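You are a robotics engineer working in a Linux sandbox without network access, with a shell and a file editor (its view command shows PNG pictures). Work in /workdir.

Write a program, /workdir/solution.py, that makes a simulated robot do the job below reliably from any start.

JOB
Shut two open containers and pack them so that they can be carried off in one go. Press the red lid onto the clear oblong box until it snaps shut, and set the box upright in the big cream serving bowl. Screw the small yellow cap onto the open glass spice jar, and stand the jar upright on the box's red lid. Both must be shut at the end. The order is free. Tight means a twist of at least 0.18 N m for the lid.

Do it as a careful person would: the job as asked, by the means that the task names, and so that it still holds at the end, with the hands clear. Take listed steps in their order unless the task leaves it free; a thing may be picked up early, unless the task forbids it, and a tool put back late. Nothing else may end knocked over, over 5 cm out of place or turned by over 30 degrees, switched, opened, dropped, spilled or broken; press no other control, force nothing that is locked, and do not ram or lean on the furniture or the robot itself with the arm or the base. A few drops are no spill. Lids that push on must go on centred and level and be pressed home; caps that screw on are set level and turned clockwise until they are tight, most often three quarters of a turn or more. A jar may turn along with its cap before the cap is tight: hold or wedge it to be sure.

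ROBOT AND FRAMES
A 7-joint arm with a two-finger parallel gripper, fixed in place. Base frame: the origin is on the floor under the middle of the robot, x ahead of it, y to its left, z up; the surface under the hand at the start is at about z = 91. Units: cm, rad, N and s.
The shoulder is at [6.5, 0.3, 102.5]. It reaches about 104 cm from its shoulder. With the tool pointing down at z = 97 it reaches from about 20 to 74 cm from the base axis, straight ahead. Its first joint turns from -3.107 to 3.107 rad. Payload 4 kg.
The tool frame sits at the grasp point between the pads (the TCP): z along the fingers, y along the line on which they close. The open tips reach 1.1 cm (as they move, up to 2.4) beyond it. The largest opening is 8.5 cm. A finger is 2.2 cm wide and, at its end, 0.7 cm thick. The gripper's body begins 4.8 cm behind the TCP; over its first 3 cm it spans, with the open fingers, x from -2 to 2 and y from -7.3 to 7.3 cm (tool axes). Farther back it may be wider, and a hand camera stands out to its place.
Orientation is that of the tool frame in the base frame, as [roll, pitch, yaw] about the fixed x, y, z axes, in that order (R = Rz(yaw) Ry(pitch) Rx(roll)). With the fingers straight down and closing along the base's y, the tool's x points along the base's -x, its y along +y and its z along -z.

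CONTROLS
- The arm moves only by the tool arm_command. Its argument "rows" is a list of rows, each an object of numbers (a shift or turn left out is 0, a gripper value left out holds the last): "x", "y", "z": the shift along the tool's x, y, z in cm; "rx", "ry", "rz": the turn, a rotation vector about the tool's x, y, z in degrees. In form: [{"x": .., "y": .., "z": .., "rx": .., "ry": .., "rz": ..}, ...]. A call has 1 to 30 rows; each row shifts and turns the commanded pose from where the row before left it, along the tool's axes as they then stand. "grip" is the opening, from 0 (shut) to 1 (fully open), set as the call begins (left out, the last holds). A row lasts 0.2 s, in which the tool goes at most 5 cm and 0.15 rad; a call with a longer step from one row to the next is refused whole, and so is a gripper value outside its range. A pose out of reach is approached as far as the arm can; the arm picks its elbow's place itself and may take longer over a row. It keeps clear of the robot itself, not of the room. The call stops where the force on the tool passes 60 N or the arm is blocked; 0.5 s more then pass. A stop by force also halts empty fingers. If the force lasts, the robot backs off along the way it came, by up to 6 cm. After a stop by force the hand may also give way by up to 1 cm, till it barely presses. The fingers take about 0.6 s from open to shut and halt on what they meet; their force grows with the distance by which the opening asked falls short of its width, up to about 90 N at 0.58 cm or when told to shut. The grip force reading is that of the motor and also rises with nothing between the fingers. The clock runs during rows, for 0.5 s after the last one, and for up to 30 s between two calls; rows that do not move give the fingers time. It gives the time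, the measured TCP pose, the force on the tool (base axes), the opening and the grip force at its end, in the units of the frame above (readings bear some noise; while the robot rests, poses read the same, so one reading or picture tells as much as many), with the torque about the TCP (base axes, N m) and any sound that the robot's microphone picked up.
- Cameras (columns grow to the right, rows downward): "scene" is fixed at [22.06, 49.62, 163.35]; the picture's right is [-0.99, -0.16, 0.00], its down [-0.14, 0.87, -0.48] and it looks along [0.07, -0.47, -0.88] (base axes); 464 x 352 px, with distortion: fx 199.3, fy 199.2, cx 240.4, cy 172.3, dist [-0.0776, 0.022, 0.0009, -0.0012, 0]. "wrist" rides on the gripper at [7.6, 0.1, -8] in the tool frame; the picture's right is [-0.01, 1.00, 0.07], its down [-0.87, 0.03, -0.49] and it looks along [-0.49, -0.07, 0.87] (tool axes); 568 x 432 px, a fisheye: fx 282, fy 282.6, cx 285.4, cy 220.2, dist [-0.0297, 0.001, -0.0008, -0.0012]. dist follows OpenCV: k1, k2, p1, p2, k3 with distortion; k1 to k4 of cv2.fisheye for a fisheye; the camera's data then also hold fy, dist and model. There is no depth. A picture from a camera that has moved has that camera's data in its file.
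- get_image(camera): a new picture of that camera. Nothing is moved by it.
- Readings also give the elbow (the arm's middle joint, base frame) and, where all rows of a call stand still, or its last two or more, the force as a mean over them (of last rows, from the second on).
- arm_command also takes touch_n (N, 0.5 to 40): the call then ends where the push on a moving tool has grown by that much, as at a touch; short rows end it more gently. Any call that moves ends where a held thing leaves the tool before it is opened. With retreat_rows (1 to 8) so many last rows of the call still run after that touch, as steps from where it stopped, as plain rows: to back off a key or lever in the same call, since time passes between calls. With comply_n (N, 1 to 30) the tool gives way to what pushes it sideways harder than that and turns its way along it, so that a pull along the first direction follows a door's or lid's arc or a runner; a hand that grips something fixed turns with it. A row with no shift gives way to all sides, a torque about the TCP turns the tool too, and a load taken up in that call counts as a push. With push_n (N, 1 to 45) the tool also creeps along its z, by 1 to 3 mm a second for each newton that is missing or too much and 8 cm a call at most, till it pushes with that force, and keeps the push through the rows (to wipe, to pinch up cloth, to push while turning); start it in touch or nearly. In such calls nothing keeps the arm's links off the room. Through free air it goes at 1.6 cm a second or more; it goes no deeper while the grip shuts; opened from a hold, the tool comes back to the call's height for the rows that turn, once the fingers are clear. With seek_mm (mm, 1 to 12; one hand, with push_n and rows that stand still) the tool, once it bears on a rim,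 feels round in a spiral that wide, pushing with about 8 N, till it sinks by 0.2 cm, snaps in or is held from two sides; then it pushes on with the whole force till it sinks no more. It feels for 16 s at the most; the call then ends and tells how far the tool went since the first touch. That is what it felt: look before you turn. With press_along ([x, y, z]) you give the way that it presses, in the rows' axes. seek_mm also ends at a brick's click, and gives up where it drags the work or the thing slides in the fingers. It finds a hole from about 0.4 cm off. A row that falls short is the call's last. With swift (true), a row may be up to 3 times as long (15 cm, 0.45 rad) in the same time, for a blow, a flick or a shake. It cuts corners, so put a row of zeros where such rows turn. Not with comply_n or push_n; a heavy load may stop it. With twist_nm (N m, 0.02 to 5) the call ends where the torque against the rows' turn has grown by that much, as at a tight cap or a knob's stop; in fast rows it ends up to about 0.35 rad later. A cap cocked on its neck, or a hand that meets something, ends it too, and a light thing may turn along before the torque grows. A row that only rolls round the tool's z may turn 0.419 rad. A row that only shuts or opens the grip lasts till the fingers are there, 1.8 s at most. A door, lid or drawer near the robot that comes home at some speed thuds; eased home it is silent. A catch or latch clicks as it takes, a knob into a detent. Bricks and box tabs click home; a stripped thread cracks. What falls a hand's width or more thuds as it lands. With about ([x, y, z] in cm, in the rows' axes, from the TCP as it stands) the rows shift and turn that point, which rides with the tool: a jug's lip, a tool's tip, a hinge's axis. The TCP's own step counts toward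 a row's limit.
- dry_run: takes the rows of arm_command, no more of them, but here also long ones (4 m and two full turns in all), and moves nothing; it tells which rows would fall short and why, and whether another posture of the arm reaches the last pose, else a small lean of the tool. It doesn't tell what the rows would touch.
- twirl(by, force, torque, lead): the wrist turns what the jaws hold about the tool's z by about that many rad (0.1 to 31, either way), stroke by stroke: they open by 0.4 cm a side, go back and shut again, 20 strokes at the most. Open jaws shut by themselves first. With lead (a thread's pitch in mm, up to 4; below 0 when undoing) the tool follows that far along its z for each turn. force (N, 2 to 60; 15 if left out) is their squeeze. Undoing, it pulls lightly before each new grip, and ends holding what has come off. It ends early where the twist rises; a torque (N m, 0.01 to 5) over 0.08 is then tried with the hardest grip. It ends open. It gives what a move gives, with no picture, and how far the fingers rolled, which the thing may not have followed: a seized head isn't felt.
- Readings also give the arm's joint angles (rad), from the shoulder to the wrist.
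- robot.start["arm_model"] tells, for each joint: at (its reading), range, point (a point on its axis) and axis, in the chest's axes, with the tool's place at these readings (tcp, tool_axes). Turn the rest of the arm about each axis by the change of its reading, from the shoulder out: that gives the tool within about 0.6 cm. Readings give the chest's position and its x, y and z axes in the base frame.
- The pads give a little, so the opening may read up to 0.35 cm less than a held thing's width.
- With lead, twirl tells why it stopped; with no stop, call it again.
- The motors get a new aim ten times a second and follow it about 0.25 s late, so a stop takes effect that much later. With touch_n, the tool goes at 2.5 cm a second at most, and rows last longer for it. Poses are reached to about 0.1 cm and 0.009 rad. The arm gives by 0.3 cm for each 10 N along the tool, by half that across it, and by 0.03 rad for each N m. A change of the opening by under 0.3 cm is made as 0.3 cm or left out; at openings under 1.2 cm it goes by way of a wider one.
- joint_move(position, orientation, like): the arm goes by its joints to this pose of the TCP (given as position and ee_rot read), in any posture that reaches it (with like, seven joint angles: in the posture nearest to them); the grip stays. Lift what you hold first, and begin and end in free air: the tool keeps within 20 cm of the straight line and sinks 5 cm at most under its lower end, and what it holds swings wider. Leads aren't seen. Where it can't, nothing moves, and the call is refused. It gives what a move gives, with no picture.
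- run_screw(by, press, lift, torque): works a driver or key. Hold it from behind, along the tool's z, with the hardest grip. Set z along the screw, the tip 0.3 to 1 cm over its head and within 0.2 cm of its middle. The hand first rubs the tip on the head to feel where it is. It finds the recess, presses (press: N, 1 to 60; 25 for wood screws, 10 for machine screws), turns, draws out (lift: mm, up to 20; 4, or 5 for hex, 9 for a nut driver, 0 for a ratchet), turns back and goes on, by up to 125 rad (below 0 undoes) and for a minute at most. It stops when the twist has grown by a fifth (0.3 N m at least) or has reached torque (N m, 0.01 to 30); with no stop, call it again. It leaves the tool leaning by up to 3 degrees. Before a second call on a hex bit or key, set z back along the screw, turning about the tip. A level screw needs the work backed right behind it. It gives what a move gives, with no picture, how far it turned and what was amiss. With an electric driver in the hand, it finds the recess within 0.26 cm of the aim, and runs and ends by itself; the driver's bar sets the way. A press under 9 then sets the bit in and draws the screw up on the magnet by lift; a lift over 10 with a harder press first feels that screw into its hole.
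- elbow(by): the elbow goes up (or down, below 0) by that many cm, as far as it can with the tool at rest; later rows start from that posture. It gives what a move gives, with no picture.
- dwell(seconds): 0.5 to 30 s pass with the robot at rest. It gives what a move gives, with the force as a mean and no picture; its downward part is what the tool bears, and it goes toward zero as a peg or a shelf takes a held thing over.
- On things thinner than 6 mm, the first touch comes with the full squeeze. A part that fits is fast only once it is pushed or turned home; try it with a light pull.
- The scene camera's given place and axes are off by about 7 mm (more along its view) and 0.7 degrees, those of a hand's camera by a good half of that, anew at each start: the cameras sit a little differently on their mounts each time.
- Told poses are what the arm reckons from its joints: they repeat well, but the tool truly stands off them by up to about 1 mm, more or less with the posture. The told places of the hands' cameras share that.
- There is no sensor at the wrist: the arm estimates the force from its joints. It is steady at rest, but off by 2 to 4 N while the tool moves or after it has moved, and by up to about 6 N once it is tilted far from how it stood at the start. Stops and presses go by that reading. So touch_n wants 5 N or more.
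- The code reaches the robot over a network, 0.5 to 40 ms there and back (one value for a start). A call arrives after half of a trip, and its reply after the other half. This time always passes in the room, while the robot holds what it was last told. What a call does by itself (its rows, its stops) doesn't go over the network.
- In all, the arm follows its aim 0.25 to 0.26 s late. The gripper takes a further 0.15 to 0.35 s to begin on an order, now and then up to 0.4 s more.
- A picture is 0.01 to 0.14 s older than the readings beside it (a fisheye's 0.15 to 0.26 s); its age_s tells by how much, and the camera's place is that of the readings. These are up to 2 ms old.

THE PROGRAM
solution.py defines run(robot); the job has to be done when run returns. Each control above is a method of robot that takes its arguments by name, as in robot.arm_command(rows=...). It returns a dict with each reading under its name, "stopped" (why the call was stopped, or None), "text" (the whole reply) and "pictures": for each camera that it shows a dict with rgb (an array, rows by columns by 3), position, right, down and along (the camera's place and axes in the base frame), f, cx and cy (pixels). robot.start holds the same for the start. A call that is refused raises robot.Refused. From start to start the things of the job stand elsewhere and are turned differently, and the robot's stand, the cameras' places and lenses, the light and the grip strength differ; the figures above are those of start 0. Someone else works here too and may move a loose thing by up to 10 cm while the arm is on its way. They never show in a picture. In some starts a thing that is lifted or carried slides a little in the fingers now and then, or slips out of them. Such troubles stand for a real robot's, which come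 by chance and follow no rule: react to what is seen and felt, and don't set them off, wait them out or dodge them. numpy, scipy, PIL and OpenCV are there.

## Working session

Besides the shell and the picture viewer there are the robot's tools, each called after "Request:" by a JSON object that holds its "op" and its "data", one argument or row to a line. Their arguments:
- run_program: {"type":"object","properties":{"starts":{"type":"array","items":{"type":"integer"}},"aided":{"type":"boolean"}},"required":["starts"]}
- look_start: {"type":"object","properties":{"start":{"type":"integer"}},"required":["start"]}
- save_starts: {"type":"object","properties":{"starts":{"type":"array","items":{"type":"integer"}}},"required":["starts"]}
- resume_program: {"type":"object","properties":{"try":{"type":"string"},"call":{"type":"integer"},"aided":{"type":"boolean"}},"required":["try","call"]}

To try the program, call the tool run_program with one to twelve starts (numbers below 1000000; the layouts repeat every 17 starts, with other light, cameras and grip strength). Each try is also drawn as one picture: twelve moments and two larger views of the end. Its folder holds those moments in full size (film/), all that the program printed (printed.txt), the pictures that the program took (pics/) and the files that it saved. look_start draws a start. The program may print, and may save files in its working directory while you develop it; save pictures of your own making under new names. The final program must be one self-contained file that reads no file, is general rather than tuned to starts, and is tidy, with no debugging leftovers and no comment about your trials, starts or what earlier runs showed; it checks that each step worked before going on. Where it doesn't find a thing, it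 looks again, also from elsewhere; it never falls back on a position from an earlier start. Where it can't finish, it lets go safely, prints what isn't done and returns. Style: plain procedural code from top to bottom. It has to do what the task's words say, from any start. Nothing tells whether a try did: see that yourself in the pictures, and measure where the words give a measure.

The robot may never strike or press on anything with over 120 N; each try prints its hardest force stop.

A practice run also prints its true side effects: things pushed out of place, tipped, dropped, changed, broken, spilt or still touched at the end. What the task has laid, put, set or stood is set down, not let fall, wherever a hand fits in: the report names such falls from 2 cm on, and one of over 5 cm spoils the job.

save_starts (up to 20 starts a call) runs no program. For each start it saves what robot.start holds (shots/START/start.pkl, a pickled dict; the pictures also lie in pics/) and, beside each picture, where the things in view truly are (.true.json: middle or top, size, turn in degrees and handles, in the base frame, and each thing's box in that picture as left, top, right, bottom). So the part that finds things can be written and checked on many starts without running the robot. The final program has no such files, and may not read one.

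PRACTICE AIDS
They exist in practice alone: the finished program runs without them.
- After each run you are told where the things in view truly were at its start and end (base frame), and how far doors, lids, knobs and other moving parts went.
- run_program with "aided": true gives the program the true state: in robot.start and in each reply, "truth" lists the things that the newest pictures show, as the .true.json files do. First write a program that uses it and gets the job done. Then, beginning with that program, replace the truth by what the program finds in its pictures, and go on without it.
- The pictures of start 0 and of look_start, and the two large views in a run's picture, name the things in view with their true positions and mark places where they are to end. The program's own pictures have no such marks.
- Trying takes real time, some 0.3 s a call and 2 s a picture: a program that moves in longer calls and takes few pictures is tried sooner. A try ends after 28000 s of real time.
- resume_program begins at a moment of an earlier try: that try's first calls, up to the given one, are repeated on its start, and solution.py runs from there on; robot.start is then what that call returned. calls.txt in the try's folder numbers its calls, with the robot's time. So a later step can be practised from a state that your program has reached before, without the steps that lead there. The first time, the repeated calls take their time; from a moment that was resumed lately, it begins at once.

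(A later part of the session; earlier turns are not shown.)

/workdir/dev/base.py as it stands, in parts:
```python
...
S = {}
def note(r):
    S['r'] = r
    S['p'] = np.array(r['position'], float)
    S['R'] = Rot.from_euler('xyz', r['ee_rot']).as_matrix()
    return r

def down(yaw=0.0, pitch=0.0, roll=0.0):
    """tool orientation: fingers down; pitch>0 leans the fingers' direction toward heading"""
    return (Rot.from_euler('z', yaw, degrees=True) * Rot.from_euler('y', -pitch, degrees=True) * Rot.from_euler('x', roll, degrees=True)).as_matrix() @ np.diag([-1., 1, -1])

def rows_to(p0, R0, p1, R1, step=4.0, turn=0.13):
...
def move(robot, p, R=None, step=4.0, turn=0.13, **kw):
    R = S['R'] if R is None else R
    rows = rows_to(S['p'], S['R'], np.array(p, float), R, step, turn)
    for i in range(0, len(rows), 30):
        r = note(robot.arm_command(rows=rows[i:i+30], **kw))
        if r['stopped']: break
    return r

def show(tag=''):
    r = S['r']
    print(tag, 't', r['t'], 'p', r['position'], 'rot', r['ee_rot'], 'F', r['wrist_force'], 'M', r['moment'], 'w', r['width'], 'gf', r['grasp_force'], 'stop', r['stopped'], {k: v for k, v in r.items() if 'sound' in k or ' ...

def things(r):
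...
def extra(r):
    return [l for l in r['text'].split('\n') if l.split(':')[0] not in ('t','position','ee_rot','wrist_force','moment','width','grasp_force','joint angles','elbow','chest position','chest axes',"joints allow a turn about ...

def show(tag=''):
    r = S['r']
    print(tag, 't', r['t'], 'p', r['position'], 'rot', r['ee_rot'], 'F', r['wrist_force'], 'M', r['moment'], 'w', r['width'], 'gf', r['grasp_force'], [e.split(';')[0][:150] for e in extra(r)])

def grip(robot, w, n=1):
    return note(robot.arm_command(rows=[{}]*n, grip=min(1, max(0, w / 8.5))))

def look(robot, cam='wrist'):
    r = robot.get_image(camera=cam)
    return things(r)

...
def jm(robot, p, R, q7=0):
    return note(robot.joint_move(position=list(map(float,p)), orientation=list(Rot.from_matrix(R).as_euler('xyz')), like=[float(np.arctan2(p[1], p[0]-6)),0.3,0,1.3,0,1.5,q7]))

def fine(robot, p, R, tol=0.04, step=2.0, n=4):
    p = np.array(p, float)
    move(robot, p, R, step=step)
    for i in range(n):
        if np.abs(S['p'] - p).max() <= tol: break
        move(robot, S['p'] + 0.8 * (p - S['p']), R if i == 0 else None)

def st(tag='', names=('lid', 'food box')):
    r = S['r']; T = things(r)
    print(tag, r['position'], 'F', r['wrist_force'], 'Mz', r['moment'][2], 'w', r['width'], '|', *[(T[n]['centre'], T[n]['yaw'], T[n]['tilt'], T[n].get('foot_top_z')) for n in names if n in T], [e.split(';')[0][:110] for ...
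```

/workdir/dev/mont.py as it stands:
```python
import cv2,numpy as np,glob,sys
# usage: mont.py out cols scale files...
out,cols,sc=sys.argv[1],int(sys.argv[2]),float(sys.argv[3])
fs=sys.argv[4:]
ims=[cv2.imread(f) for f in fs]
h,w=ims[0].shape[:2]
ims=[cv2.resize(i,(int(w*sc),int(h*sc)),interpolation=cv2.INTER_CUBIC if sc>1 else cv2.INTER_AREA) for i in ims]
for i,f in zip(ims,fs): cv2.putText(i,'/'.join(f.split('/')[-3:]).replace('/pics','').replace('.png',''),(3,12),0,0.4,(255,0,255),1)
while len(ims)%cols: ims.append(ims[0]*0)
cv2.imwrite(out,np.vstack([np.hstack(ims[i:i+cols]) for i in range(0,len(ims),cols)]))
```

```bash
cd /workdir; d=$(ls -d runs/* | tail -1); head -3 $d/printed.txt; cat > dev/kin.py <<'EOF'
import numpy as np, pickle
from scipy.spatial.transform import Rotation as Rot
AM = pickle.load(open('/workdir/shots/2/start.pkl','rb'))['arm_model']
def fk(q):
    R=np.eye(3); t=np.zeros(3); P=[];A=[]
    for i in range(7):
        a=np.array(AM['axis'][i]); p=np.array(AM['point'][i])
        A.append(R@a); P.append(R@p+t)
        Ri=Rot.from_rotvec(a*(q[i]-AM['at'][i])).as_matrix()
        t=t+R@(p-Ri@p); R=R@Ri
    return R@np.array(AM['tcp'])+t, R@np.array(AM['tool_axes']).T, np.array(P), np.array(A)
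def jac(q):
    p,R,P,A=fk(q)
    return np.vstack([np.cross(A,(p-P)/100).T,A.T])
EOF
python3 -c "
import sys; sys.path.insert(0,'dev')
from kin import *
np.set_printoptions(precision=2,suppress=True,linewidth=200)
L=pickle.load(open('$d/log.pkl','rb'))
q0=None
for f,r in L[:14]+L[50:64]:
    q=np.array(r['joint angles']);J=jac(q);w=np.r_[r['wrist_force'],r['moment']]
    n=np.linalg.svd(J)[2][-1]
    print(f,w,J.T@w, (q-q0)*100 if q0 is not None else n); q0=q
print(n)
"
```

```text
open [66.21, -6.38, 102.4] F [-0.4, -4.6, -0.7] Mz -0.17 w 5.04 | ([66.2, -6.4, 100.7], 143.0, 0, [99.8, 101.6]) ([66.2, -6.4, 96.3], -74.0, 0, [91.3, 101.3]) []
nudge [66.13, -6.31, 101.46] F [-2.0, -2.3, -0.4] Mz -0.11 w 5.04 | ([66.2, -6.4, 100.7], 143.0, 0, [99.8, 101.6]) ([66.2, -6.4, 96.3], -74.0, 0, [91.3, 101.3]) []
back [66.13, -6.34, 101.51] F [-1.5, -3.9, -0.5] Mz -0.17 w 5.04 | ([66.2, -6.4, 100.7], 143.0, 0, [99.8, 101.6]) ([66.2, -6.4, 96.3], -74.0, 0, [91.3, 101.3]) []
3 [ 0.6  -3.4   4.2   0.52  0.23  0.01] [-2.   -2.08  0.54 -1.55  0.53  0.12  0.01] [ 0.19 -0.15  0.74  0.01 -0.56 -0.14  0.24]
3 [-2.   -2.1   0.8   0.36 -0.07 -0.07] [-1.46 -0.42  0.59 -0.06  0.22  0.58 -0.07] [  1.2   0.4   3.1  -1.9  -2.5   1.1 -12.7]
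3 [ 0.1  -2.5   2.4   0.45  0.04 -0.09] [-1.59 -1.24  0.5  -1.02  0.33  0.05 -0.09] [  0.5  -1.2   2.8   1.4  -2.1  -1.8 -13. ]
3 [ 0.8  -2.6   3.5   0.47  0.5  -0.18] [-1.7  -1.45  0.58 -1.16  0.32  0.29 -0.18] [  0.9  -0.7   3.3   0.5  -2.4  -0.7 -13.2]
3 [-0.1  -5.9   3.4   0.72  0.16 -0.08] [-3.63 -1.64  1.68 -1.48  1.09  0.31 -0.08] [  0.9  -0.7   3.    0.2  -2.3  -0.3 -12.8]
3 [-1.4  -5.    3.5   0.65 -0.03  0.03] [-3.07 -1.92  1.3  -1.17  0.86  0.48  0.03] [  0.9  -0.4   3.1  -0.4  -2.2  -0.2 -12.7]
3 [-1.1  -4.5   3.2   0.57  0.01 -0.02] [-2.8  -1.73  1.24 -1.08  0.8   0.41 -0.02] [  0.7  -0.7   3.    0.4  -2.3  -0.9 -13.3]
3 [-0.5  -3.3   1.5   0.51  0.21 -0.09] [-2.11 -0.55  1.01 -0.46  0.49  0.4  -0.09] [  1.2  -0.2   3.3  -0.6  -2.4   0.2 -13.1]
3 [-1.   -3.5   2.8   0.39  0.12 -0.03] [-2.2  -1.45  1.05 -0.76  0.67  0.47 -0.03] [  0.8  -0.5   3.2   0.4  -2.3  -0.5 -12.9]
3 [-0.8  -3.5   3.3   0.53 -0.1  -0.07] [-2.23 -1.93  0.91 -1.18  0.55  0.18 -0.07] [  0.9  -0.5   2.9   0.2  -2.5  -0.5 -12.7]
3 [-0.1  -4.    2.7   0.6   0.34 -0.15] [-2.56 -1.14  1.25 -0.84  0.63  0.39 -0.15] [  1.1  -0.7   3.2   0.5  -2.1  -0.7 -12.9]
3 [-0.8  -1.8   3.6   0.07  0.06  0.04] [-1.09 -2.09  0.49 -0.92  0.48  0.32  0.04] [  1.   -0.2   3.1  -0.4  -2.4   0.  -12.8]
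3 [-1.6  -3.1   0.9   0.46 -0.01 -0.13] [-2.1  -0.45  1.09 -0.08  0.5   0.49 -0.13] [  1.1  -0.3   3.3   0.   -2.3  -0.2 -13.1]
3 [-1.2  -3.7   2.4   0.42  0.03 -0.06] [-2.36 -1.32  1.24 -0.62  0.73  0.41 -0.06] [  1.   -0.2   3.    0.   -2.2   0.  -12.3]
45 [-7.   -6.2  44.2   0.86  0.37  0.07] [ -4.11 -25.01  -3.86 -10.58   0.49   2.33   0.05] [-17.1   6.3 -49.4   3.9  34.5   1.6 165.4]
45 [-8.1  -5.8  44.8   1.07  0.36 -0.06] [ -4.08 -25.37  -3.93 -10.71   0.15   2.53  -0.09] [  0.5  -0.9   3.    0.3  -2.4  -1.1 -12.7]
45 [-4.4  -6.4  44.4   0.87  0.39 -0.04] [ -4.18 -25.32  -3.3  -11.8    0.88   1.45  -0.07] [  1.4  -1.2   3.8   1.3  -1.9  -1.9 -14.2]
45 [-7.1  -3.   43.2   0.56 -0.16  0.06] [ -2.2  -25.26  -4.33 -10.95   0.11   1.49   0.04] [  0.4  -1.4   2.8   1.5  -2.5  -2.1 -12.9]
45 [-4.9  -0.4  43.2   0.32 -0.38  0.05] [ -0.49 -25.65  -5.17 -11.63  -0.28   0.47   0.03] [  1.4  -0.9   3.3   0.5  -2.3  -1.2 -12.9]
45 [-0.6  -0.5  44.5   0.11  0.09 -0.04] [ -0.38 -26.23  -4.79 -13.07   0.21  -0.43  -0.04] [  1.5  -0.9   3.7   0.2  -1.9  -1.1 -13.4]
45 [ 0.5   0.2  44.7  -0.16 -0.46  0.19] [  0.34 -27.11  -5.   -13.87   0.35  -1.3    0.19] [  1.3  -0.1   3.5  -0.9  -2.4  -0.1 -12.6]
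45 [ 3.4  -1.9  43.5  -0.12 -0.29  0.07] [ -0.87 -26.35  -3.65 -14.59   1.13  -1.93   0.07] [  1.4  -0.6   3.6  -0.3  -1.8  -0.2 -12.2]
45 [ 3.9  -2.2  46.1  -0.39  0.04  0.06] [ -1.03 -27.77  -3.22 -15.41   1.55  -1.79   0.08] [  1.2  -0.7   3.7   0.2  -2.2  -0.7 -13.3]
45 [ 1.8  -6.4  44.4  -0.03 -0.29  0.07] [ -3.7  -27.03  -1.22 -15.04   2.4   -1.32   0.07] [  0.9  -0.1   3.5  -0.7  -2.5   0.3 -12.2]
45 [ 2.4  -7.4  43.7  -0.07 -0.01  0.11] [ -4.23 -26.4   -0.4  -14.92   2.78  -1.22   0.11] [  1.2  -0.7   3.5   0.5  -2.2  -0.7 -13.1]
45 [ 2.4  -6.4  44.6  -0.26  0.21  0.06] [ -3.67 -26.81  -0.5  -14.96   2.57  -1.02   0.08] [  1.   -0.2   3.3  -0.7  -2.8   0.4 -12.2]
45 [ 2.4  -7.6  44.6   0.14  0.25  0.1 ] [ -4.36 -26.69  -0.04 -15.08   2.49  -0.99   0.1 ] [  1.1  -0.4   3.3  -0.2  -2.7   0.  -12.8]
45 [ 1.2  -8.4  44.4  -0.06  0.06  0.05] [ -4.96 -26.81   0.79 -14.94   2.96  -0.78   0.05] [  1.2  -0.5   3.5   0.6  -2.2  -0.5 -12.7]
[ 0.27 -0.09  0.75  0.02 -0.53 -0.07  0.26]
```

```bash
cd /workdir; cat >> dev/base.py <<'EOF'

def unload(robot, lim=3):
    for i in range(8):
        f = S['r']['wrist_force'][2]
        if f < lim: break
        note(robot.arm_command(rows=[dict(z=-float(f) * 0.035)] * 2))
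EOF
cat > dev/e1.py <<'EOF'
def twist(robot, f, n=2):
    P, Q = [], []
    kw = dict(push_n=f) if f else {}
    if f: note(robot.arm_command(rows=[{}]*6, **kw))
    for k in range(n):
        for sg, M in ((1, P), (-1, Q)):
            for i in range(6):
                r = note(robot.arm_command(rows=[dict(rz=4*sg)]*2, **kw)); M.append(r['moment'][2])
    if f: unload(robot)
    return round((np.mean(P) - np.mean(Q)) / 2, 3), round((np.mean(P) + np.mean(Q)) / 2, 3), round(np.std(P), 3)

def run(robot):
    note(robot.start)
    T = things(robot.start)
    move(robot, S['p'] + [0, 0, 10])
    jm(robot, [45, 0, 120], down(180, 10), 0)
    T.update(look(robot))
    tz = T['food box']['foot_top_z'][0]
    jar = np.array(T['cumin jar']['centre']); lid = np.array(T['lid']['centre']); bowl = np.array(T['serving bowl']['centre'])
    R = down(180)
    move(robot, [jar[0], jar[1], tz + 16], R)
    fine(robot, [jar[0], jar[1], tz + 10.6], R, step=1)
    grip(robot, 0)
    move(robot, [jar[0], jar[1], tz + 11.6], R, step=1)
    print('air', twist(robot, 0))
    move(robot, [jar[0], jar[1], tz + 9.6], R, step=0.1, touch_n=5)
    print('counter', twist(robot, 40))
    for name, p, h in (('lid', lid, 2.3), ('bowl', bowl, 0.8)):
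        move(robot, [S['p'][0], S['p'][1], tz + 15], R)
        move(robot, [45, S['p'][1], tz + 23], R)
        move(robot, [45, p[1], tz + 23], R)
        move(robot, [p[0]-2, p[1]*0.97, tz + 22], R)
        move(robot, [p[0], p[1], tz + 11.6 + h], R, step=2)
        move(robot, [p[0], p[1], tz + 9.6 + h], R, step=0.1, touch_n=5)
        print(name, twist(robot, 40)); st('', ['cumin jar'])
EOF
cat dev/base.py dev/e1.py > solution.py
```

```text
(no output)
```

Request:
{"op": "run_program", "data": {
  "starts": [2,19,36,9],
  "aided": true
}}

```text
start 2: the program ran to its end; ended at 144 s after 128 calls; force stops 0; side effects: cumin jar is still touched; picture: runs/013_start2/film.png
truly, at the start (base frame, cm): food box middle [53.2, 7.3, 94.3], turned -89.0 degrees; serving bowl top [53.5, -27.3, 92.1], turned -95.0 degrees; cumin jar middle [66.1, -6.3, 96.3], turned -65.0 degrees; lid middle [48.4, 34.8, 93.1], turned -120.0 degrees; serving bowl middle [53.5, -27.3, 96.3], turned -95.0 degrees; lid middle [42.2, -2.1, 92.2], turned -57.0 degrees
truly, at the end (base frame, cm): food box middle [53.2, 7.3, 94.3], turned -89.0 degrees; cumin jar middle [53.5, -27.3, 97.1], turned -67.0 degrees; lid middle [48.3, 34.6, 93.1], turned -120.0 degrees; serving bowl middle [53.6, -27.3, 96.3], turned -95.0 degrees; lid middle [42.2, -2.1, 92.2], turned -57.0 degrees; peeled avocado half middle [84.9, -16.7, 93.2]; sponge middle [80.9, -46.8, 92.9]; avocado chunk middle [89.4, -17.8, 93.9]; peeled avocado half middle [90.5, -22.4, 93.2]; peeled avocado half middle [89.1, -13.4, 95.3]; peeled avocado half middle [87.6, -9.8, 93.2]; clear food tub middle [91.6, -15.6, 94.9], turned -84.0 degrees; white tub lid middle [91.7, -15.7, 91.8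], turned -84.0 degrees; salt shaker middle [67.3, 11.7, 95.7], turned -84.0 degrees; flat avocado slice middle [94.2, -19.6, 95.1]
truly, parts that move: pepper mill head turns from 0 (shut) to 360 (open) degrees: 0 at the start, 0 to 0 on the way, 0 at the end; citrus press lever turns from 143 (shut) to 0 (open) degrees: -0 at the start, -0 to -0 on the way, -0 at the end
air (np.float64(-0.022), np.float64(-0.086), np.float64(0.072))
counter (np.float64(0.116), np.float64(-0.096), np.float64(0.058))
lid (np.float64(0.158), np.float64(-0.083), np.float64(0.055))
 [48.32, 34.76, 104.12] F [-0.9, -0.5, -2.0] Mz -0.08 w 3.32 | ([48.3, 34.8, 98.6], -66.0, 1, [93.5, 103.6]) []
bowl (np.float64(0.108), np.float64(-0.096), np.float64(0.057))
 [53.54, -27.34, 102.6] F [1.6, -4.2, 1.2] Mz -0.21 w 3.32 | ([53.5, -27.3, 97.1], -67.0, 2, [92.0, 102.2]) []

start 19: the program ran to its end; ended at 144 s after 126 calls; force stops 0; side effects: cumin jar is still touched; picture: runs/013_start19/film.png
truly, at the start (base frame, cm): food box middle [53.2, 7.3, 94.3], turned -89.0 degrees; serving bowl top [53.5, -27.3, 92.1], turned -95.0 degrees; cumin jar middle [66.1, -6.3, 96.3], turned -65.0 degrees; lid middle [48.4, 34.8, 93.1], turned -120.0 degrees; serving bowl middle [53.5, -27.3, 96.3], turned -95.0 degrees; lid middle [42.2, -2.1, 92.2], turned -57.0 degrees
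truly, at the end (base frame, cm): food box middle [53.2, 7.3, 94.3], turned -89.0 degrees; cumin jar middle [53.5, -27.4, 97.1], turned -74.0 degrees; lid middle [48.4, 34.8, 93.1], turned -120.0 degrees; serving bowl middle [53.5, -27.3, 96.3], turned -95.0 degrees; lid middle [42.2, -2.1, 92.2], turned -57.0 degrees; peeled avocado half middle [84.9, -16.7, 93.2]; sponge middle [80.9, -46.8, 92.9]; avocado chunk middle [89.4, -17.8, 93.9]; peeled avocado half middle [90.5, -22.4, 93.2]; peeled avocado half middle [89.1, -13.4, 95.3]; peeled avocado half middle [87.6, -9.8, 93.2]; clear food tub middle [91.6, -15.6, 94.9], turned -84.0 degrees; white tub lid middle [91.7, -15.7, 91.8], turned -84.0 degrees
truly, parts that move: pepper mill head turns from 0 (shut) to 360 (open) degrees: 0 at the start, 0 to 0 on the way, 0 at the end; citrus press lever turns from 143 (shut) to 0 (open) degrees: -0 at the start, -0 to -0 on the way, -0 at the end
air (np.float64(0.017), np.float64(-0.158), np.float64(0.092))
counter (np.float64(0.155), np.float64(-0.114), np.float64(0.073))
lid (np.float64(0.172), np.float64(-0.102), np.float64(0.117))
 [48.32, 34.87, 103.95] F [0.7, 1.6, 2.1] Mz -0.14 w 3.28 | ([48.3, 34.9, 98.6], -74.0, 1, [93.5, 103.6]) []
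bowl (np.float64(0.114), np.float64(-0.135), np.float64(0.083))
 [53.49, -27.39, 102.46] F [1.7, 1.1, 1.6] Mz -0.18 w 3.23 | ([53.5, -27.4, 97.1], -74.0, 1, [92.1, 102.1]) []

start 36: the program ran to its end; ended at 147 s after 128 calls; force stops 0; side effects: cumin jar is still touched; picture: runs/013_start36/film.png
truly, at the start (base frame, cm): food box middle [53.2, 7.3, 94.3], turned -89.0 degrees; serving bowl top [53.5, -27.3, 92.1], turned -95.0 degrees; cumin jar middle [66.1, -6.3, 96.3], turned -65.0 degrees; lid middle [48.4, 34.8, 93.1], turned -120.0 degrees; pepper mill head middle [61.0, 18.7, 105.6], turned to 0.0 degrees (shut 0.0, open 360.0); pepper mill middle [61.0, 18.7, 97.2], turned -133.0 degrees; lid middle [42.2, -2.1, 92.2], turned -57.0 degrees; salt shaker middle [67.3, 11.7, 95.7], turned -84.0 degrees; potato masher middle [67.3, 43.7, 94.2], turned 111.0 degrees
truly, at the end (base frame, cm): food box middle [53.2, 7.3, 94.3], turned -89.0 degrees; cumin jar middle [53.5, -27.4, 97.1], turned -67.0 degrees; lid middle [48.4, 34.8, 93.1], turned -120.0 degrees; serving bowl middle [53.5, -27.3, 96.3], turned -95.0 degrees; lid middle [42.2, -2.1, 92.2], turned -57.0 degrees; peeled avocado half middle [84.9, -16.7, 93.2]; sponge middle [80.9, -46.8, 92.9]; avocado chunk middle [89.4, -17.8, 93.9]; peeled avocado half middle [90.5, -22.4, 93.2]; peeled avocado half middle [89.1, -13.4, 95.3]; peeled avocado half middle [87.6, -9.8, 93.2]; clear food tub middle [91.6, -15.6, 94.9], turned -84.0 degrees; white tub lid middle [91.7, -15.7, 91.8], turned -84.0 degrees; flat avocado slice middle [94.2, -19.6, 95.1]; salt shaker middle [67.3, 11.7, 95.7], turned -84.0 degrees
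truly, parts that move: pepper mill head turns from 0 (shut) to 360 (open) degrees: 0 at the start, 0 to 0 on the way, 0 at the end; citrus press lever turns from 143 (shut) to 0 (open) degrees: -0 at the start, -0 to -0 on the way, -0 at the end
air (np.float64(-0.007), np.float64(-0.022), np.float64(0.063))
counter (np.float64(0.181), np.float64(-0.067), np.float64(0.065))
lid (np.float64(0.131), np.float64(-0.023), np.float64(0.083))
 [48.39, 34.78, 103.88] F [0.3, 0.8, -1.7] Mz 0.01 w 3.45 | ([48.3, 34.7, 98.6], -67.0, 2, [93.5, 103.7]) []
bowl (np.float64(0.145), np.float64(-0.047), np.float64(0.14))
 [53.51, -27.4, 102.28] F [2.4, 0.8, 1.8] Mz 0.25 w 3.47 | ([53.5, -27.4, 97.1], -67.0, 0, [92.1, 102.1]) []

start 9: the program ran to its end; ended at 145 s after 127 calls; force stops 0; side effects: cumin jar is still touched; picture: runs/013_start9/film.png
truly, at the start (base frame, cm): food box middle [46.9, 2.5, 93.8], turned -9.0 degrees; serving bowl top [47.3, -48.8, 91.6], turned 81.0 degrees; cumin jar middle [60.3, -8.0, 95.8], turned -126.0 degrees; lid middle [48.0, 18.8, 92.6], turned -92.0 degrees; lid middle [49.2, -19.8, 91.7], turned -122.0 degrees; pepper mill head middle [67.2, 9.1, 105.1], turned to 0.0 degrees (shut 0.0, open 360.0); pepper mill middle [67.2, 9.1, 96.7], turned -135.0 degrees; serving bowl middle [47.3, -48.8, 95.8], turned 81.0 degrees
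truly, at the end (base frame, cm): food box middle [46.9, 2.5, 93.8], turned -9.0 degrees; serving bowl top [47.3, -48.8, 91.6], turned 81.0 degrees; cumin jar middle [47.2, -48.8, 96.6], turned -130.0 degrees; lid middle [48.0, 18.8, 92.6], turned -92.0 degrees; serving bowl middle [47.3, -48.8, 95.8], turned 81.0 degrees; sponge middle [63.9, -60.8, 92.4]; lid middle [49.2, -19.8, 91.7], turned -122.0 degrees; kitchen scale tare button middle [72.5, -73.8, 92.7], slid to -0.0 (shut 0.0, open 0.2); peeled avocado half middle [85.9, -40.4, 92.7]; avocado chunk middle [85.7, -35.6, 93.4]; tomato piece middle [87.1, -38.0, 95.2]; kitchen scale middle [71.0, -83.9, 91.7], turned 139.0 degrees; tomato piece middle [89.7, -39.4, 96.3]; clear food tub middle [88.4, -33.9, 94.4], turned -95.0 degrees; flat avocado slice middle [90.1, -38.4, 94.6]
truly, parts that move: pepper mill head turns from 0 (shut) to 360 (open) degrees: 0 at the start, 0 to 0 on the way, 0 at the end; citrus press lever turns from 143 (shut) to 0 (open) degrees: -0 at the start, -0 to -0 on the way, -0 at the end; kitchen scale tare button slides from 0 (shut) to 2 (open) mm: -0 at the start, -0 to -0 on the way, -0 at the end
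air (np.float64(0.001), np.float64(-0.06), np.float64(0.034))
counter (np.float64(0.14), np.float64(-0.066), np.float64(0.074))
lid (np.float64(0.144), np.float64(-0.092), np.float64(0.065))
 [48.05, 18.75, 103.66] F [-0.9, 1.4, -1.6] Mz -0.19 w 3.32 | ([47.9, 18.8, 98.1], -125.0, 1, [93.0, 103.2]) []
bowl (np.float64(0.088), np.float64(-0.061), np.float64(0.067))
 [47.31, -48.81, 102.2] F [0.0, 0.6, 1.1] Mz -0.11 w 3.32 | ([47.2, -48.8, 96.6], -130.0, 2, [91.5, 101.7]) []
```

```bash
cd /workdir; cat > dev/e1.py <<'EOF'
def run(robot):
    note(robot.start)
    N = ('cap', 'cumin jar')
    look(robot)
    p0 = S['p'].copy()
    unload(robot)
    for f, sp in ((2, 3), (45, 3), (45, 1), (25, 3)):
        grip(robot, 5.5)
        note(robot.arm_command(rows=[dict(z=-0.01)]))
        n = int((2.0 - S['r']['joint angles'][6]) / 0.349)
        if n > 0: note(robot.arm_command(rows=[dict(rz=-20)]*n))
        c = things(S['r'])['cap']['centre']
        fine(robot, [c[0], c[1], p0[2]], down(np.degrees(S['r']['ee_rot'][2]) - 180))
        grip(robot, 0)
        note(robot.arm_command(rows=[{}]*5, push_n=f))
        if f == 2: note(robot.arm_command(rows=[dict(rz=6)]*5, push_n=f))
        out = []
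        for t in (0.1, 0.15, 0.2, 0.25, 0.3, 0.35, 0.4, 0.5, 0.6):
            m0 = note(robot.dwell(seconds=3))['moment'][2]
            r = note(robot.arm_command(rows=[dict(rz=sp)]*8, push_n=f, twist_nm=t))
            out.append((t, m0, (r['stopped'] or '')[11:16], r['moment'][2]))
            if t == 0.1 and f == 2: print(extra(r))
        print(f, sp, out); st('', N)
        unload(robot)
EOF
cat dev/base.py dev/e1.py > solution.py
```

```text
(no output)
```

Request:
{"op": "resume_program", "data": {
  "try": "010_start2",
  "call": 27,
  "aided": true
}}

```text
start 2: the program ran to its end; ended at 301 s after 114 calls; force stops 0; side effects: cumin jar/cap is still touched; picture: runs/014_start2/film.png
truly, at the start (base frame, cm): food box middle [53.2, 7.3, 94.3], turned -89.0 degrees; serving bowl top [53.5, -27.3, 92.1], turned -95.0 degrees; cumin jar middle [66.1, -6.3, 96.3], turned -65.0 degrees; lid middle [48.4, 34.8, 93.1], turned -120.0 degrees; serving bowl middle [53.5, -27.3, 96.3], turned -95.0 degrees; lid middle [42.2, -2.1, 92.2], turned -57.0 degrees
truly, at the end (base frame, cm): food box middle [53.2, 7.3, 94.3], turned -89.0 degrees; serving bowl top [53.5, -27.3, 92.1], turned -95.0 degrees; cumin jar middle [66.7, -7.9, 96.3], turned 53.0 degrees; lid middle [48.4, 34.8, 93.1], turned -120.0 degrees; lid middle [66.6, -8.0, 100.7], turned -105.0 degrees; salt shaker middle [67.3, 11.7, 95.7], turned -84.0 degrees; peeled avocado half middle [84.9, -16.7, 93.2]; peeled avocado half middle [87.6, -9.8, 93.2]; peeled avocado half middle [89.1, -13.4, 95.3]; serving bowl middle [53.5, -27.3, 96.3], turned -95.0 degrees; avocado chunk middle [89.4, -17.8, 93.9]; pepper mill head middle [61.0, 18.7, 105.6],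 turned to 0.0 degrees (shut 0.0, open 360.0); green chilli piece middle [91.0, -18.3, 95.6]; tomato piece middle [91.3, -17.3, 95.6]; tomato piece middle [92.0, -15.8, 95.7]; clear food tub middle [91.6, -15.6, 94.9], turned -84.0 degrees
truly, parts that move: pepper mill head turns from 0 (shut) to 360 (open) degrees: 0 at the start, 0 to 0 on the way, 0 at the end; citrus press lever turns from 143 (shut) to 0 (open) degrees: -0 at the start, -0 to -0 on the way, -0 at the end
[]
2 3 [(0.1, -0.05, '', -0.13), (0.15, -0.1, '', -0.15), (0.2, -0.16, '', -0.1), (0.25, -0.11, '', 0.01), (0.3, -0.04, '', -0.12), (0.35, -0.13, '', -0.11), (0.4, -0.12, '', -0.14), (0.5, -0.15, '', 0.0), (0.6, -0.02, '', -0.14)]
 [66.14, -6.45, 102.36] F [-0.6, -4.4, 2.5] Mz -0.14 w 3.88 | ([66.2, -6.4, 100.7], -103.0, 0, [99.8, 101.6]) ([66.2, -6.4, 96.3], 55.0, 0, [91.3, 101.3]) []
45 3 [(0.1, -0.12, 'row 2', -0.14), (0.15, -0.15, 'row 3', -0.1), (0.2, -0.1, 'row 5', 0.06), (0.25, 0.06, '', 0.11), (0.3, -0.04, 'row 4', -0.18), (0.35, -0.18, 'row 4', -0.1), (0.4, -0.1, '', 0.22), (0.5, 0.11, '', 0.25), (0.6, 0.08, '', 0.04)]
 [66.29, -7.51, 102.38] F [-0.8, -6.1, 44.8] Mz 0.04 w 3.88 | ([66.4, -7.5, 100.7], 125.0, 1, [99.8, 101.6]) ([66.4, -7.5, 96.3], -76.0, 0, [91.3, 101.3]) []
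45 1 [(0.1, 0.0, 'row 2', -0.17), (0.15, -0.18, 'row 3', -0.09), (0.2, -0.08, 'row 5', -0.07), (0.25, -0.07, 'row 4', -0.09), (0.3, -0.09, 'row 8', -0.23), (0.35, -0.21, 'row 5', -0.11), (0.4, -0.12, '', 0.15), (0.5, 0.05, '', 0.04), (0.6, -0.06, '', 0.06)]
 [66.35, -7.68, 102.4] F [-6.8, -5.7, 45.9] Mz 0.06 w 3.92 | ([66.4, -7.7, 100.7], 82.0, 2, [99.8, 101.7]) ([66.5, -7.8, 96.3], -120.0, 1, [91.2, 101.3]) []
25 3 [(0.1, -0.06, 'row 3', 0.02), (0.15, 0.01, '', 0.09), (0.2, 0.01, 'row 6', -0.02), (0.25, -0.03, '', -0.03), (0.3, -0.1, '', 0.0), (0.35, -0.05, '', -0.12), (0.4, -0.12, '', 0.07), (0.5, 0.01, '', 0.05), (0.6, 0.0, '', 0.01)]
 [66.5, -8.33, 102.45] F [-7.2, -7.2, 25.5] Mz 0.01 w 3.84 | ([66.5, -8.3, 100.7], -105.0, 1, [99.8, 101.7]) ([66.6, -8.4, 96.3], 54.0, 1, [91.2, 101.3]) []
```

```bash
cd /workdir
cat > dev/e1.py <<'EOF'
def run(robot):
    note(robot.start)
    c = robot.start['pictures']['scene']
    move(robot, S['p'] + [0, 0, 10])
    p = c['position'] + 42 * c['along']; p[2] = 118; p[0] = 42
    jm(robot, p, down(180), 0); show()
    look(robot, 'scene')
    move(robot, p, down(90)); show()
    look(robot, 'scene')
    grip(robot, 2.5)
    look(robot, 'scene')
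EOF
cat dev/base.py dev/e1.py > solution.py
```

```text
(no output)
```

Request:
{"op": "run_program", "data": {
  "starts": [6],
  "aided": true
}}

```text
start 6: the program ran to its end; ended at 12 s after 7 calls; force stops 0; side effects: none; picture: runs/015_start6/film.png
truly, at the start (base frame, cm): food box middle [60.1, -0.6, 93.2], turned 87.0 degrees; serving bowl top [55.8, -30.0, 91.0], turned -6.0 degrees; cumin jar middle [47.3, 7.7, 95.2], turned 43.0 degrees; lid middle [59.5, 25.9, 92.0], turned -55.0 degrees; serving bowl middle [55.8, -30.0, 95.2], turned -6.0 degrees; lid middle [48.4, -12.1, 91.1], turned -80.0 degrees
truly, at the end (base frame, cm): food box middle [60.1, -0.6, 93.2], turned 87.0 degrees; cumin jar middle [47.3, 7.7, 95.2], turned 43.0 degrees; lid middle [59.5, 25.9, 92.0], turned -55.0 degrees; pepper mill head middle [79.9, 16.2, 104.5], turned to 0.0 degrees (shut 0.0, open 360.0); lid middle [48.4, -12.1, 91.1], turned -80.0 degrees; salt shaker middle [76.1, 6.9, 94.6], turned -58.0 degrees; pepper mill middle [79.9, 16.2, 96.1], turned -47.0 degrees
truly, parts that move: pepper mill head turns from 0 (shut) to 360 (open) degrees: 0 at the start, 0 to 0 on the way, 0 at the end
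 t 7.5 p [42.04, 22.12, 118.01] rot [3.138, -0.002, -0.006] F [-2.1, -1.8, -1.9] M [0.19, -0.31, 0.11] w 8.52 gf 0.1 []
 t 10.6 p [41.99, 22.13, 118.02] rot [-3.141, 0.002, -1.569] F [-2.0, -1.3, -1.7] M [0.17, -0.22, 0.13] w 8.52 gf 0.2 []
```

```bash
cd /workdir; d=$(ls -d runs/* | tail -1); python3 -c "
import cv2,numpy as np,glob,json,re
fs=sorted(glob.glob('$d/pics/*scene.png'))[1:]
ps=[eval(m) for m in re.findall(r' p (\[.*?\])',open('$d/printed.txt').read())]
out=[]
for f,p in zip(fs,ps):
    c=json.load(open(f[:-3]+'json'));im=cv2.imread(f)
    R=np.array([c['right'],c['down'],c['along']]);K=np.array([[c['f'],0,c['cx']],[0,c['fy'],c['cy']],[0,0,1]])
    X,Z=np.meshgrid(np.arange(-15,15,.05),np.arange(30,-4,-.05))
    P=np.stack([X+p[0],X*0+p[1],Z+p[2]],-1).reshape(-1,3)
    uv=cv2.projectPoints((P-c['position'])@R.T,np.zeros(3),np.zeros(3),K,np.array(c['dist'],float))[0].reshape(*X.shape,2).astype(np.float32)
    o=cv2.remap(im,uv[...,0],uv[...,1],cv2.INTER_CUBIC); o=(255*(o/255.)**.6).astype(np.uint8)
    for x in range(-10,11,5): o[:,(x+15)*20]=(0,255,0)
    for z in range(0,30,5): o[(30-z)*20,:]=(0,255,0)
    out.append(o)
cv2.imwrite('pics/a.png',np.hstack(out))"
```

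```text
(no output)
```

View /workdir/pics/a.png

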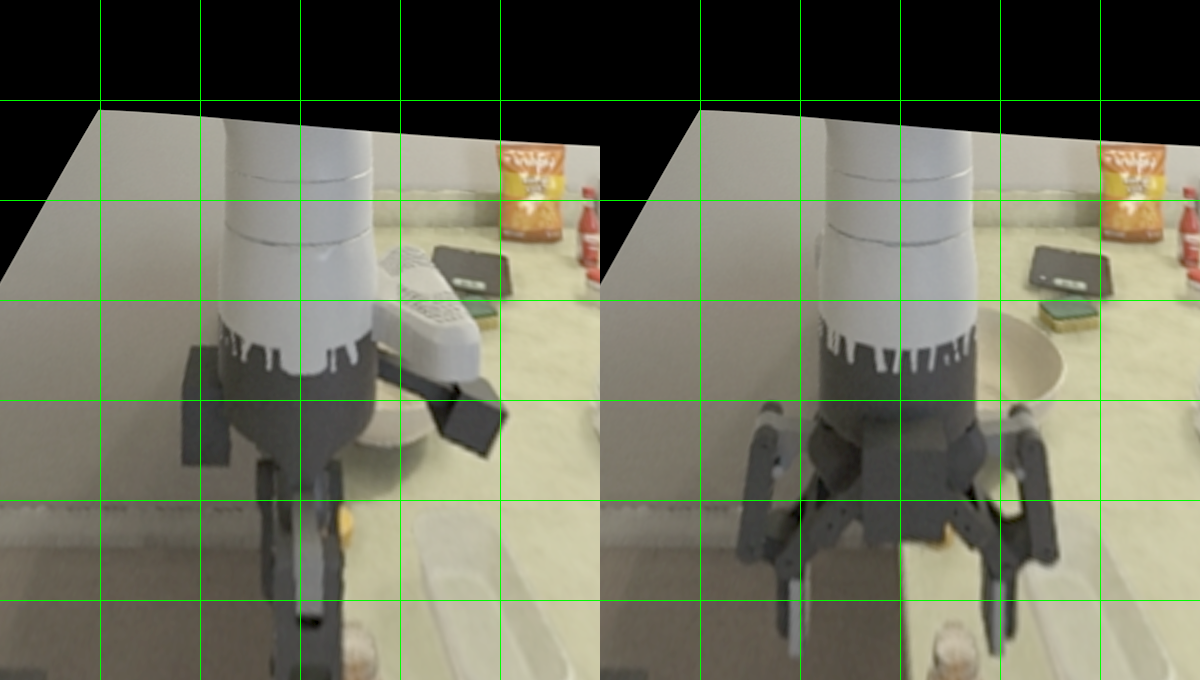

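```bash
cd /workdir
cat > dev/e1.py <<'EOF'
SH = np.array([6.5, 0.3, 102.5])
def azim(p): return np.degrees(np.arctan2(p[1] - SH[1], p[0] - SH[0]))
def leaning(az, lean, yaw):
    a = np.radians(az)
    return Rot.from_rotvec(np.radians(lean) * np.array([np.sin(a), -np.cos(a), 0])).as_matrix() @ down(yaw)
def viewpose(T, z, turn, off):
    az = azim(T)
    for lean in range(0, 50, 3):
        R = leaning(az, lean, az + 180 + turn)
        d = R @ np.array([-np.sin(np.radians(off)), 0, np.cos(np.radians(off))])
        c = R @ np.array([8, 0, -8.])
        p = T - d * (T[2] - z - c[2]) / d[2] - c
        if np.linalg.norm(p - 31 * R[:, 2] - SH) < 70: return p, R
def go(robot, p, R):
    rows = rows_to(S['p'], S['R'], np.array(p, float), R, 4.5, 0.14) + [{}]
    for i in range(0, len(rows), 30):
        r = note(robot.arm_command(rows=rows[i:i+30]))
    if np.linalg.norm(S['p'] - p) > 1: print('short', p.round(), r['joint angles'])
def run(robot):
    note(robot.start)
    T = things(robot.start); L = []
    def shot(tag):
        r = robot.get_image(camera='wrist'); T.update(things(r))
        L.append(dict(tag=tag, pic=r['pictures']['wrist'], p=S['p'], R=S['R'], w=S['r']['width'], truth=dict(T), q=S['r']['joint angles']))
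    move(robot, [S['p'][0], S['p'][1], max(121, S['p'][2])])
    first = True
    for az, rad, lean, turn in ((36, 44, 15, 0), (12, 44, 15, 0), (-12, 44, 15, 0), (-36, 44, 15, 0), (-36, 58, 17, -65), (-8, 58, 17, -65), (-4, 58, 17, 65), (26, 58, 17, 65)):
        p = np.array([SH[0] + rad * np.cos(np.radians(az)), SH[1] + rad * np.sin(np.radians(az)), 119])
        R = leaning(az, lean, az + 180 + turn)
        if first: jm(robot, p, R); first = False
        go(robot, p, R); shot('survey')
    tz = T['food box']['foot_top_z'][0]
    for n, off in (('lid', 8), ('food box', 8), ('cumin jar', 24), ('cap', 14), ('serving bowl', 8)):
        for turn in ((70, -70) if n in ('lid', 'cumin jar', 'serving bowl') else (-70, 70)):
            go(robot, *viewpose(np.array(T[n]['centre']), tz + (27 if 'bowl' in n else 21), turn, off)); shot(n)
    pickle.dump(L, open('views.pkl', 'wb'))
    go(robot, np.array([25, -30, 118]), down(130))
EOF
cat dev/base.py dev/e1.py > solution.py; cp dev/e1.py dev/collect.py
```

```text
(no output)
```

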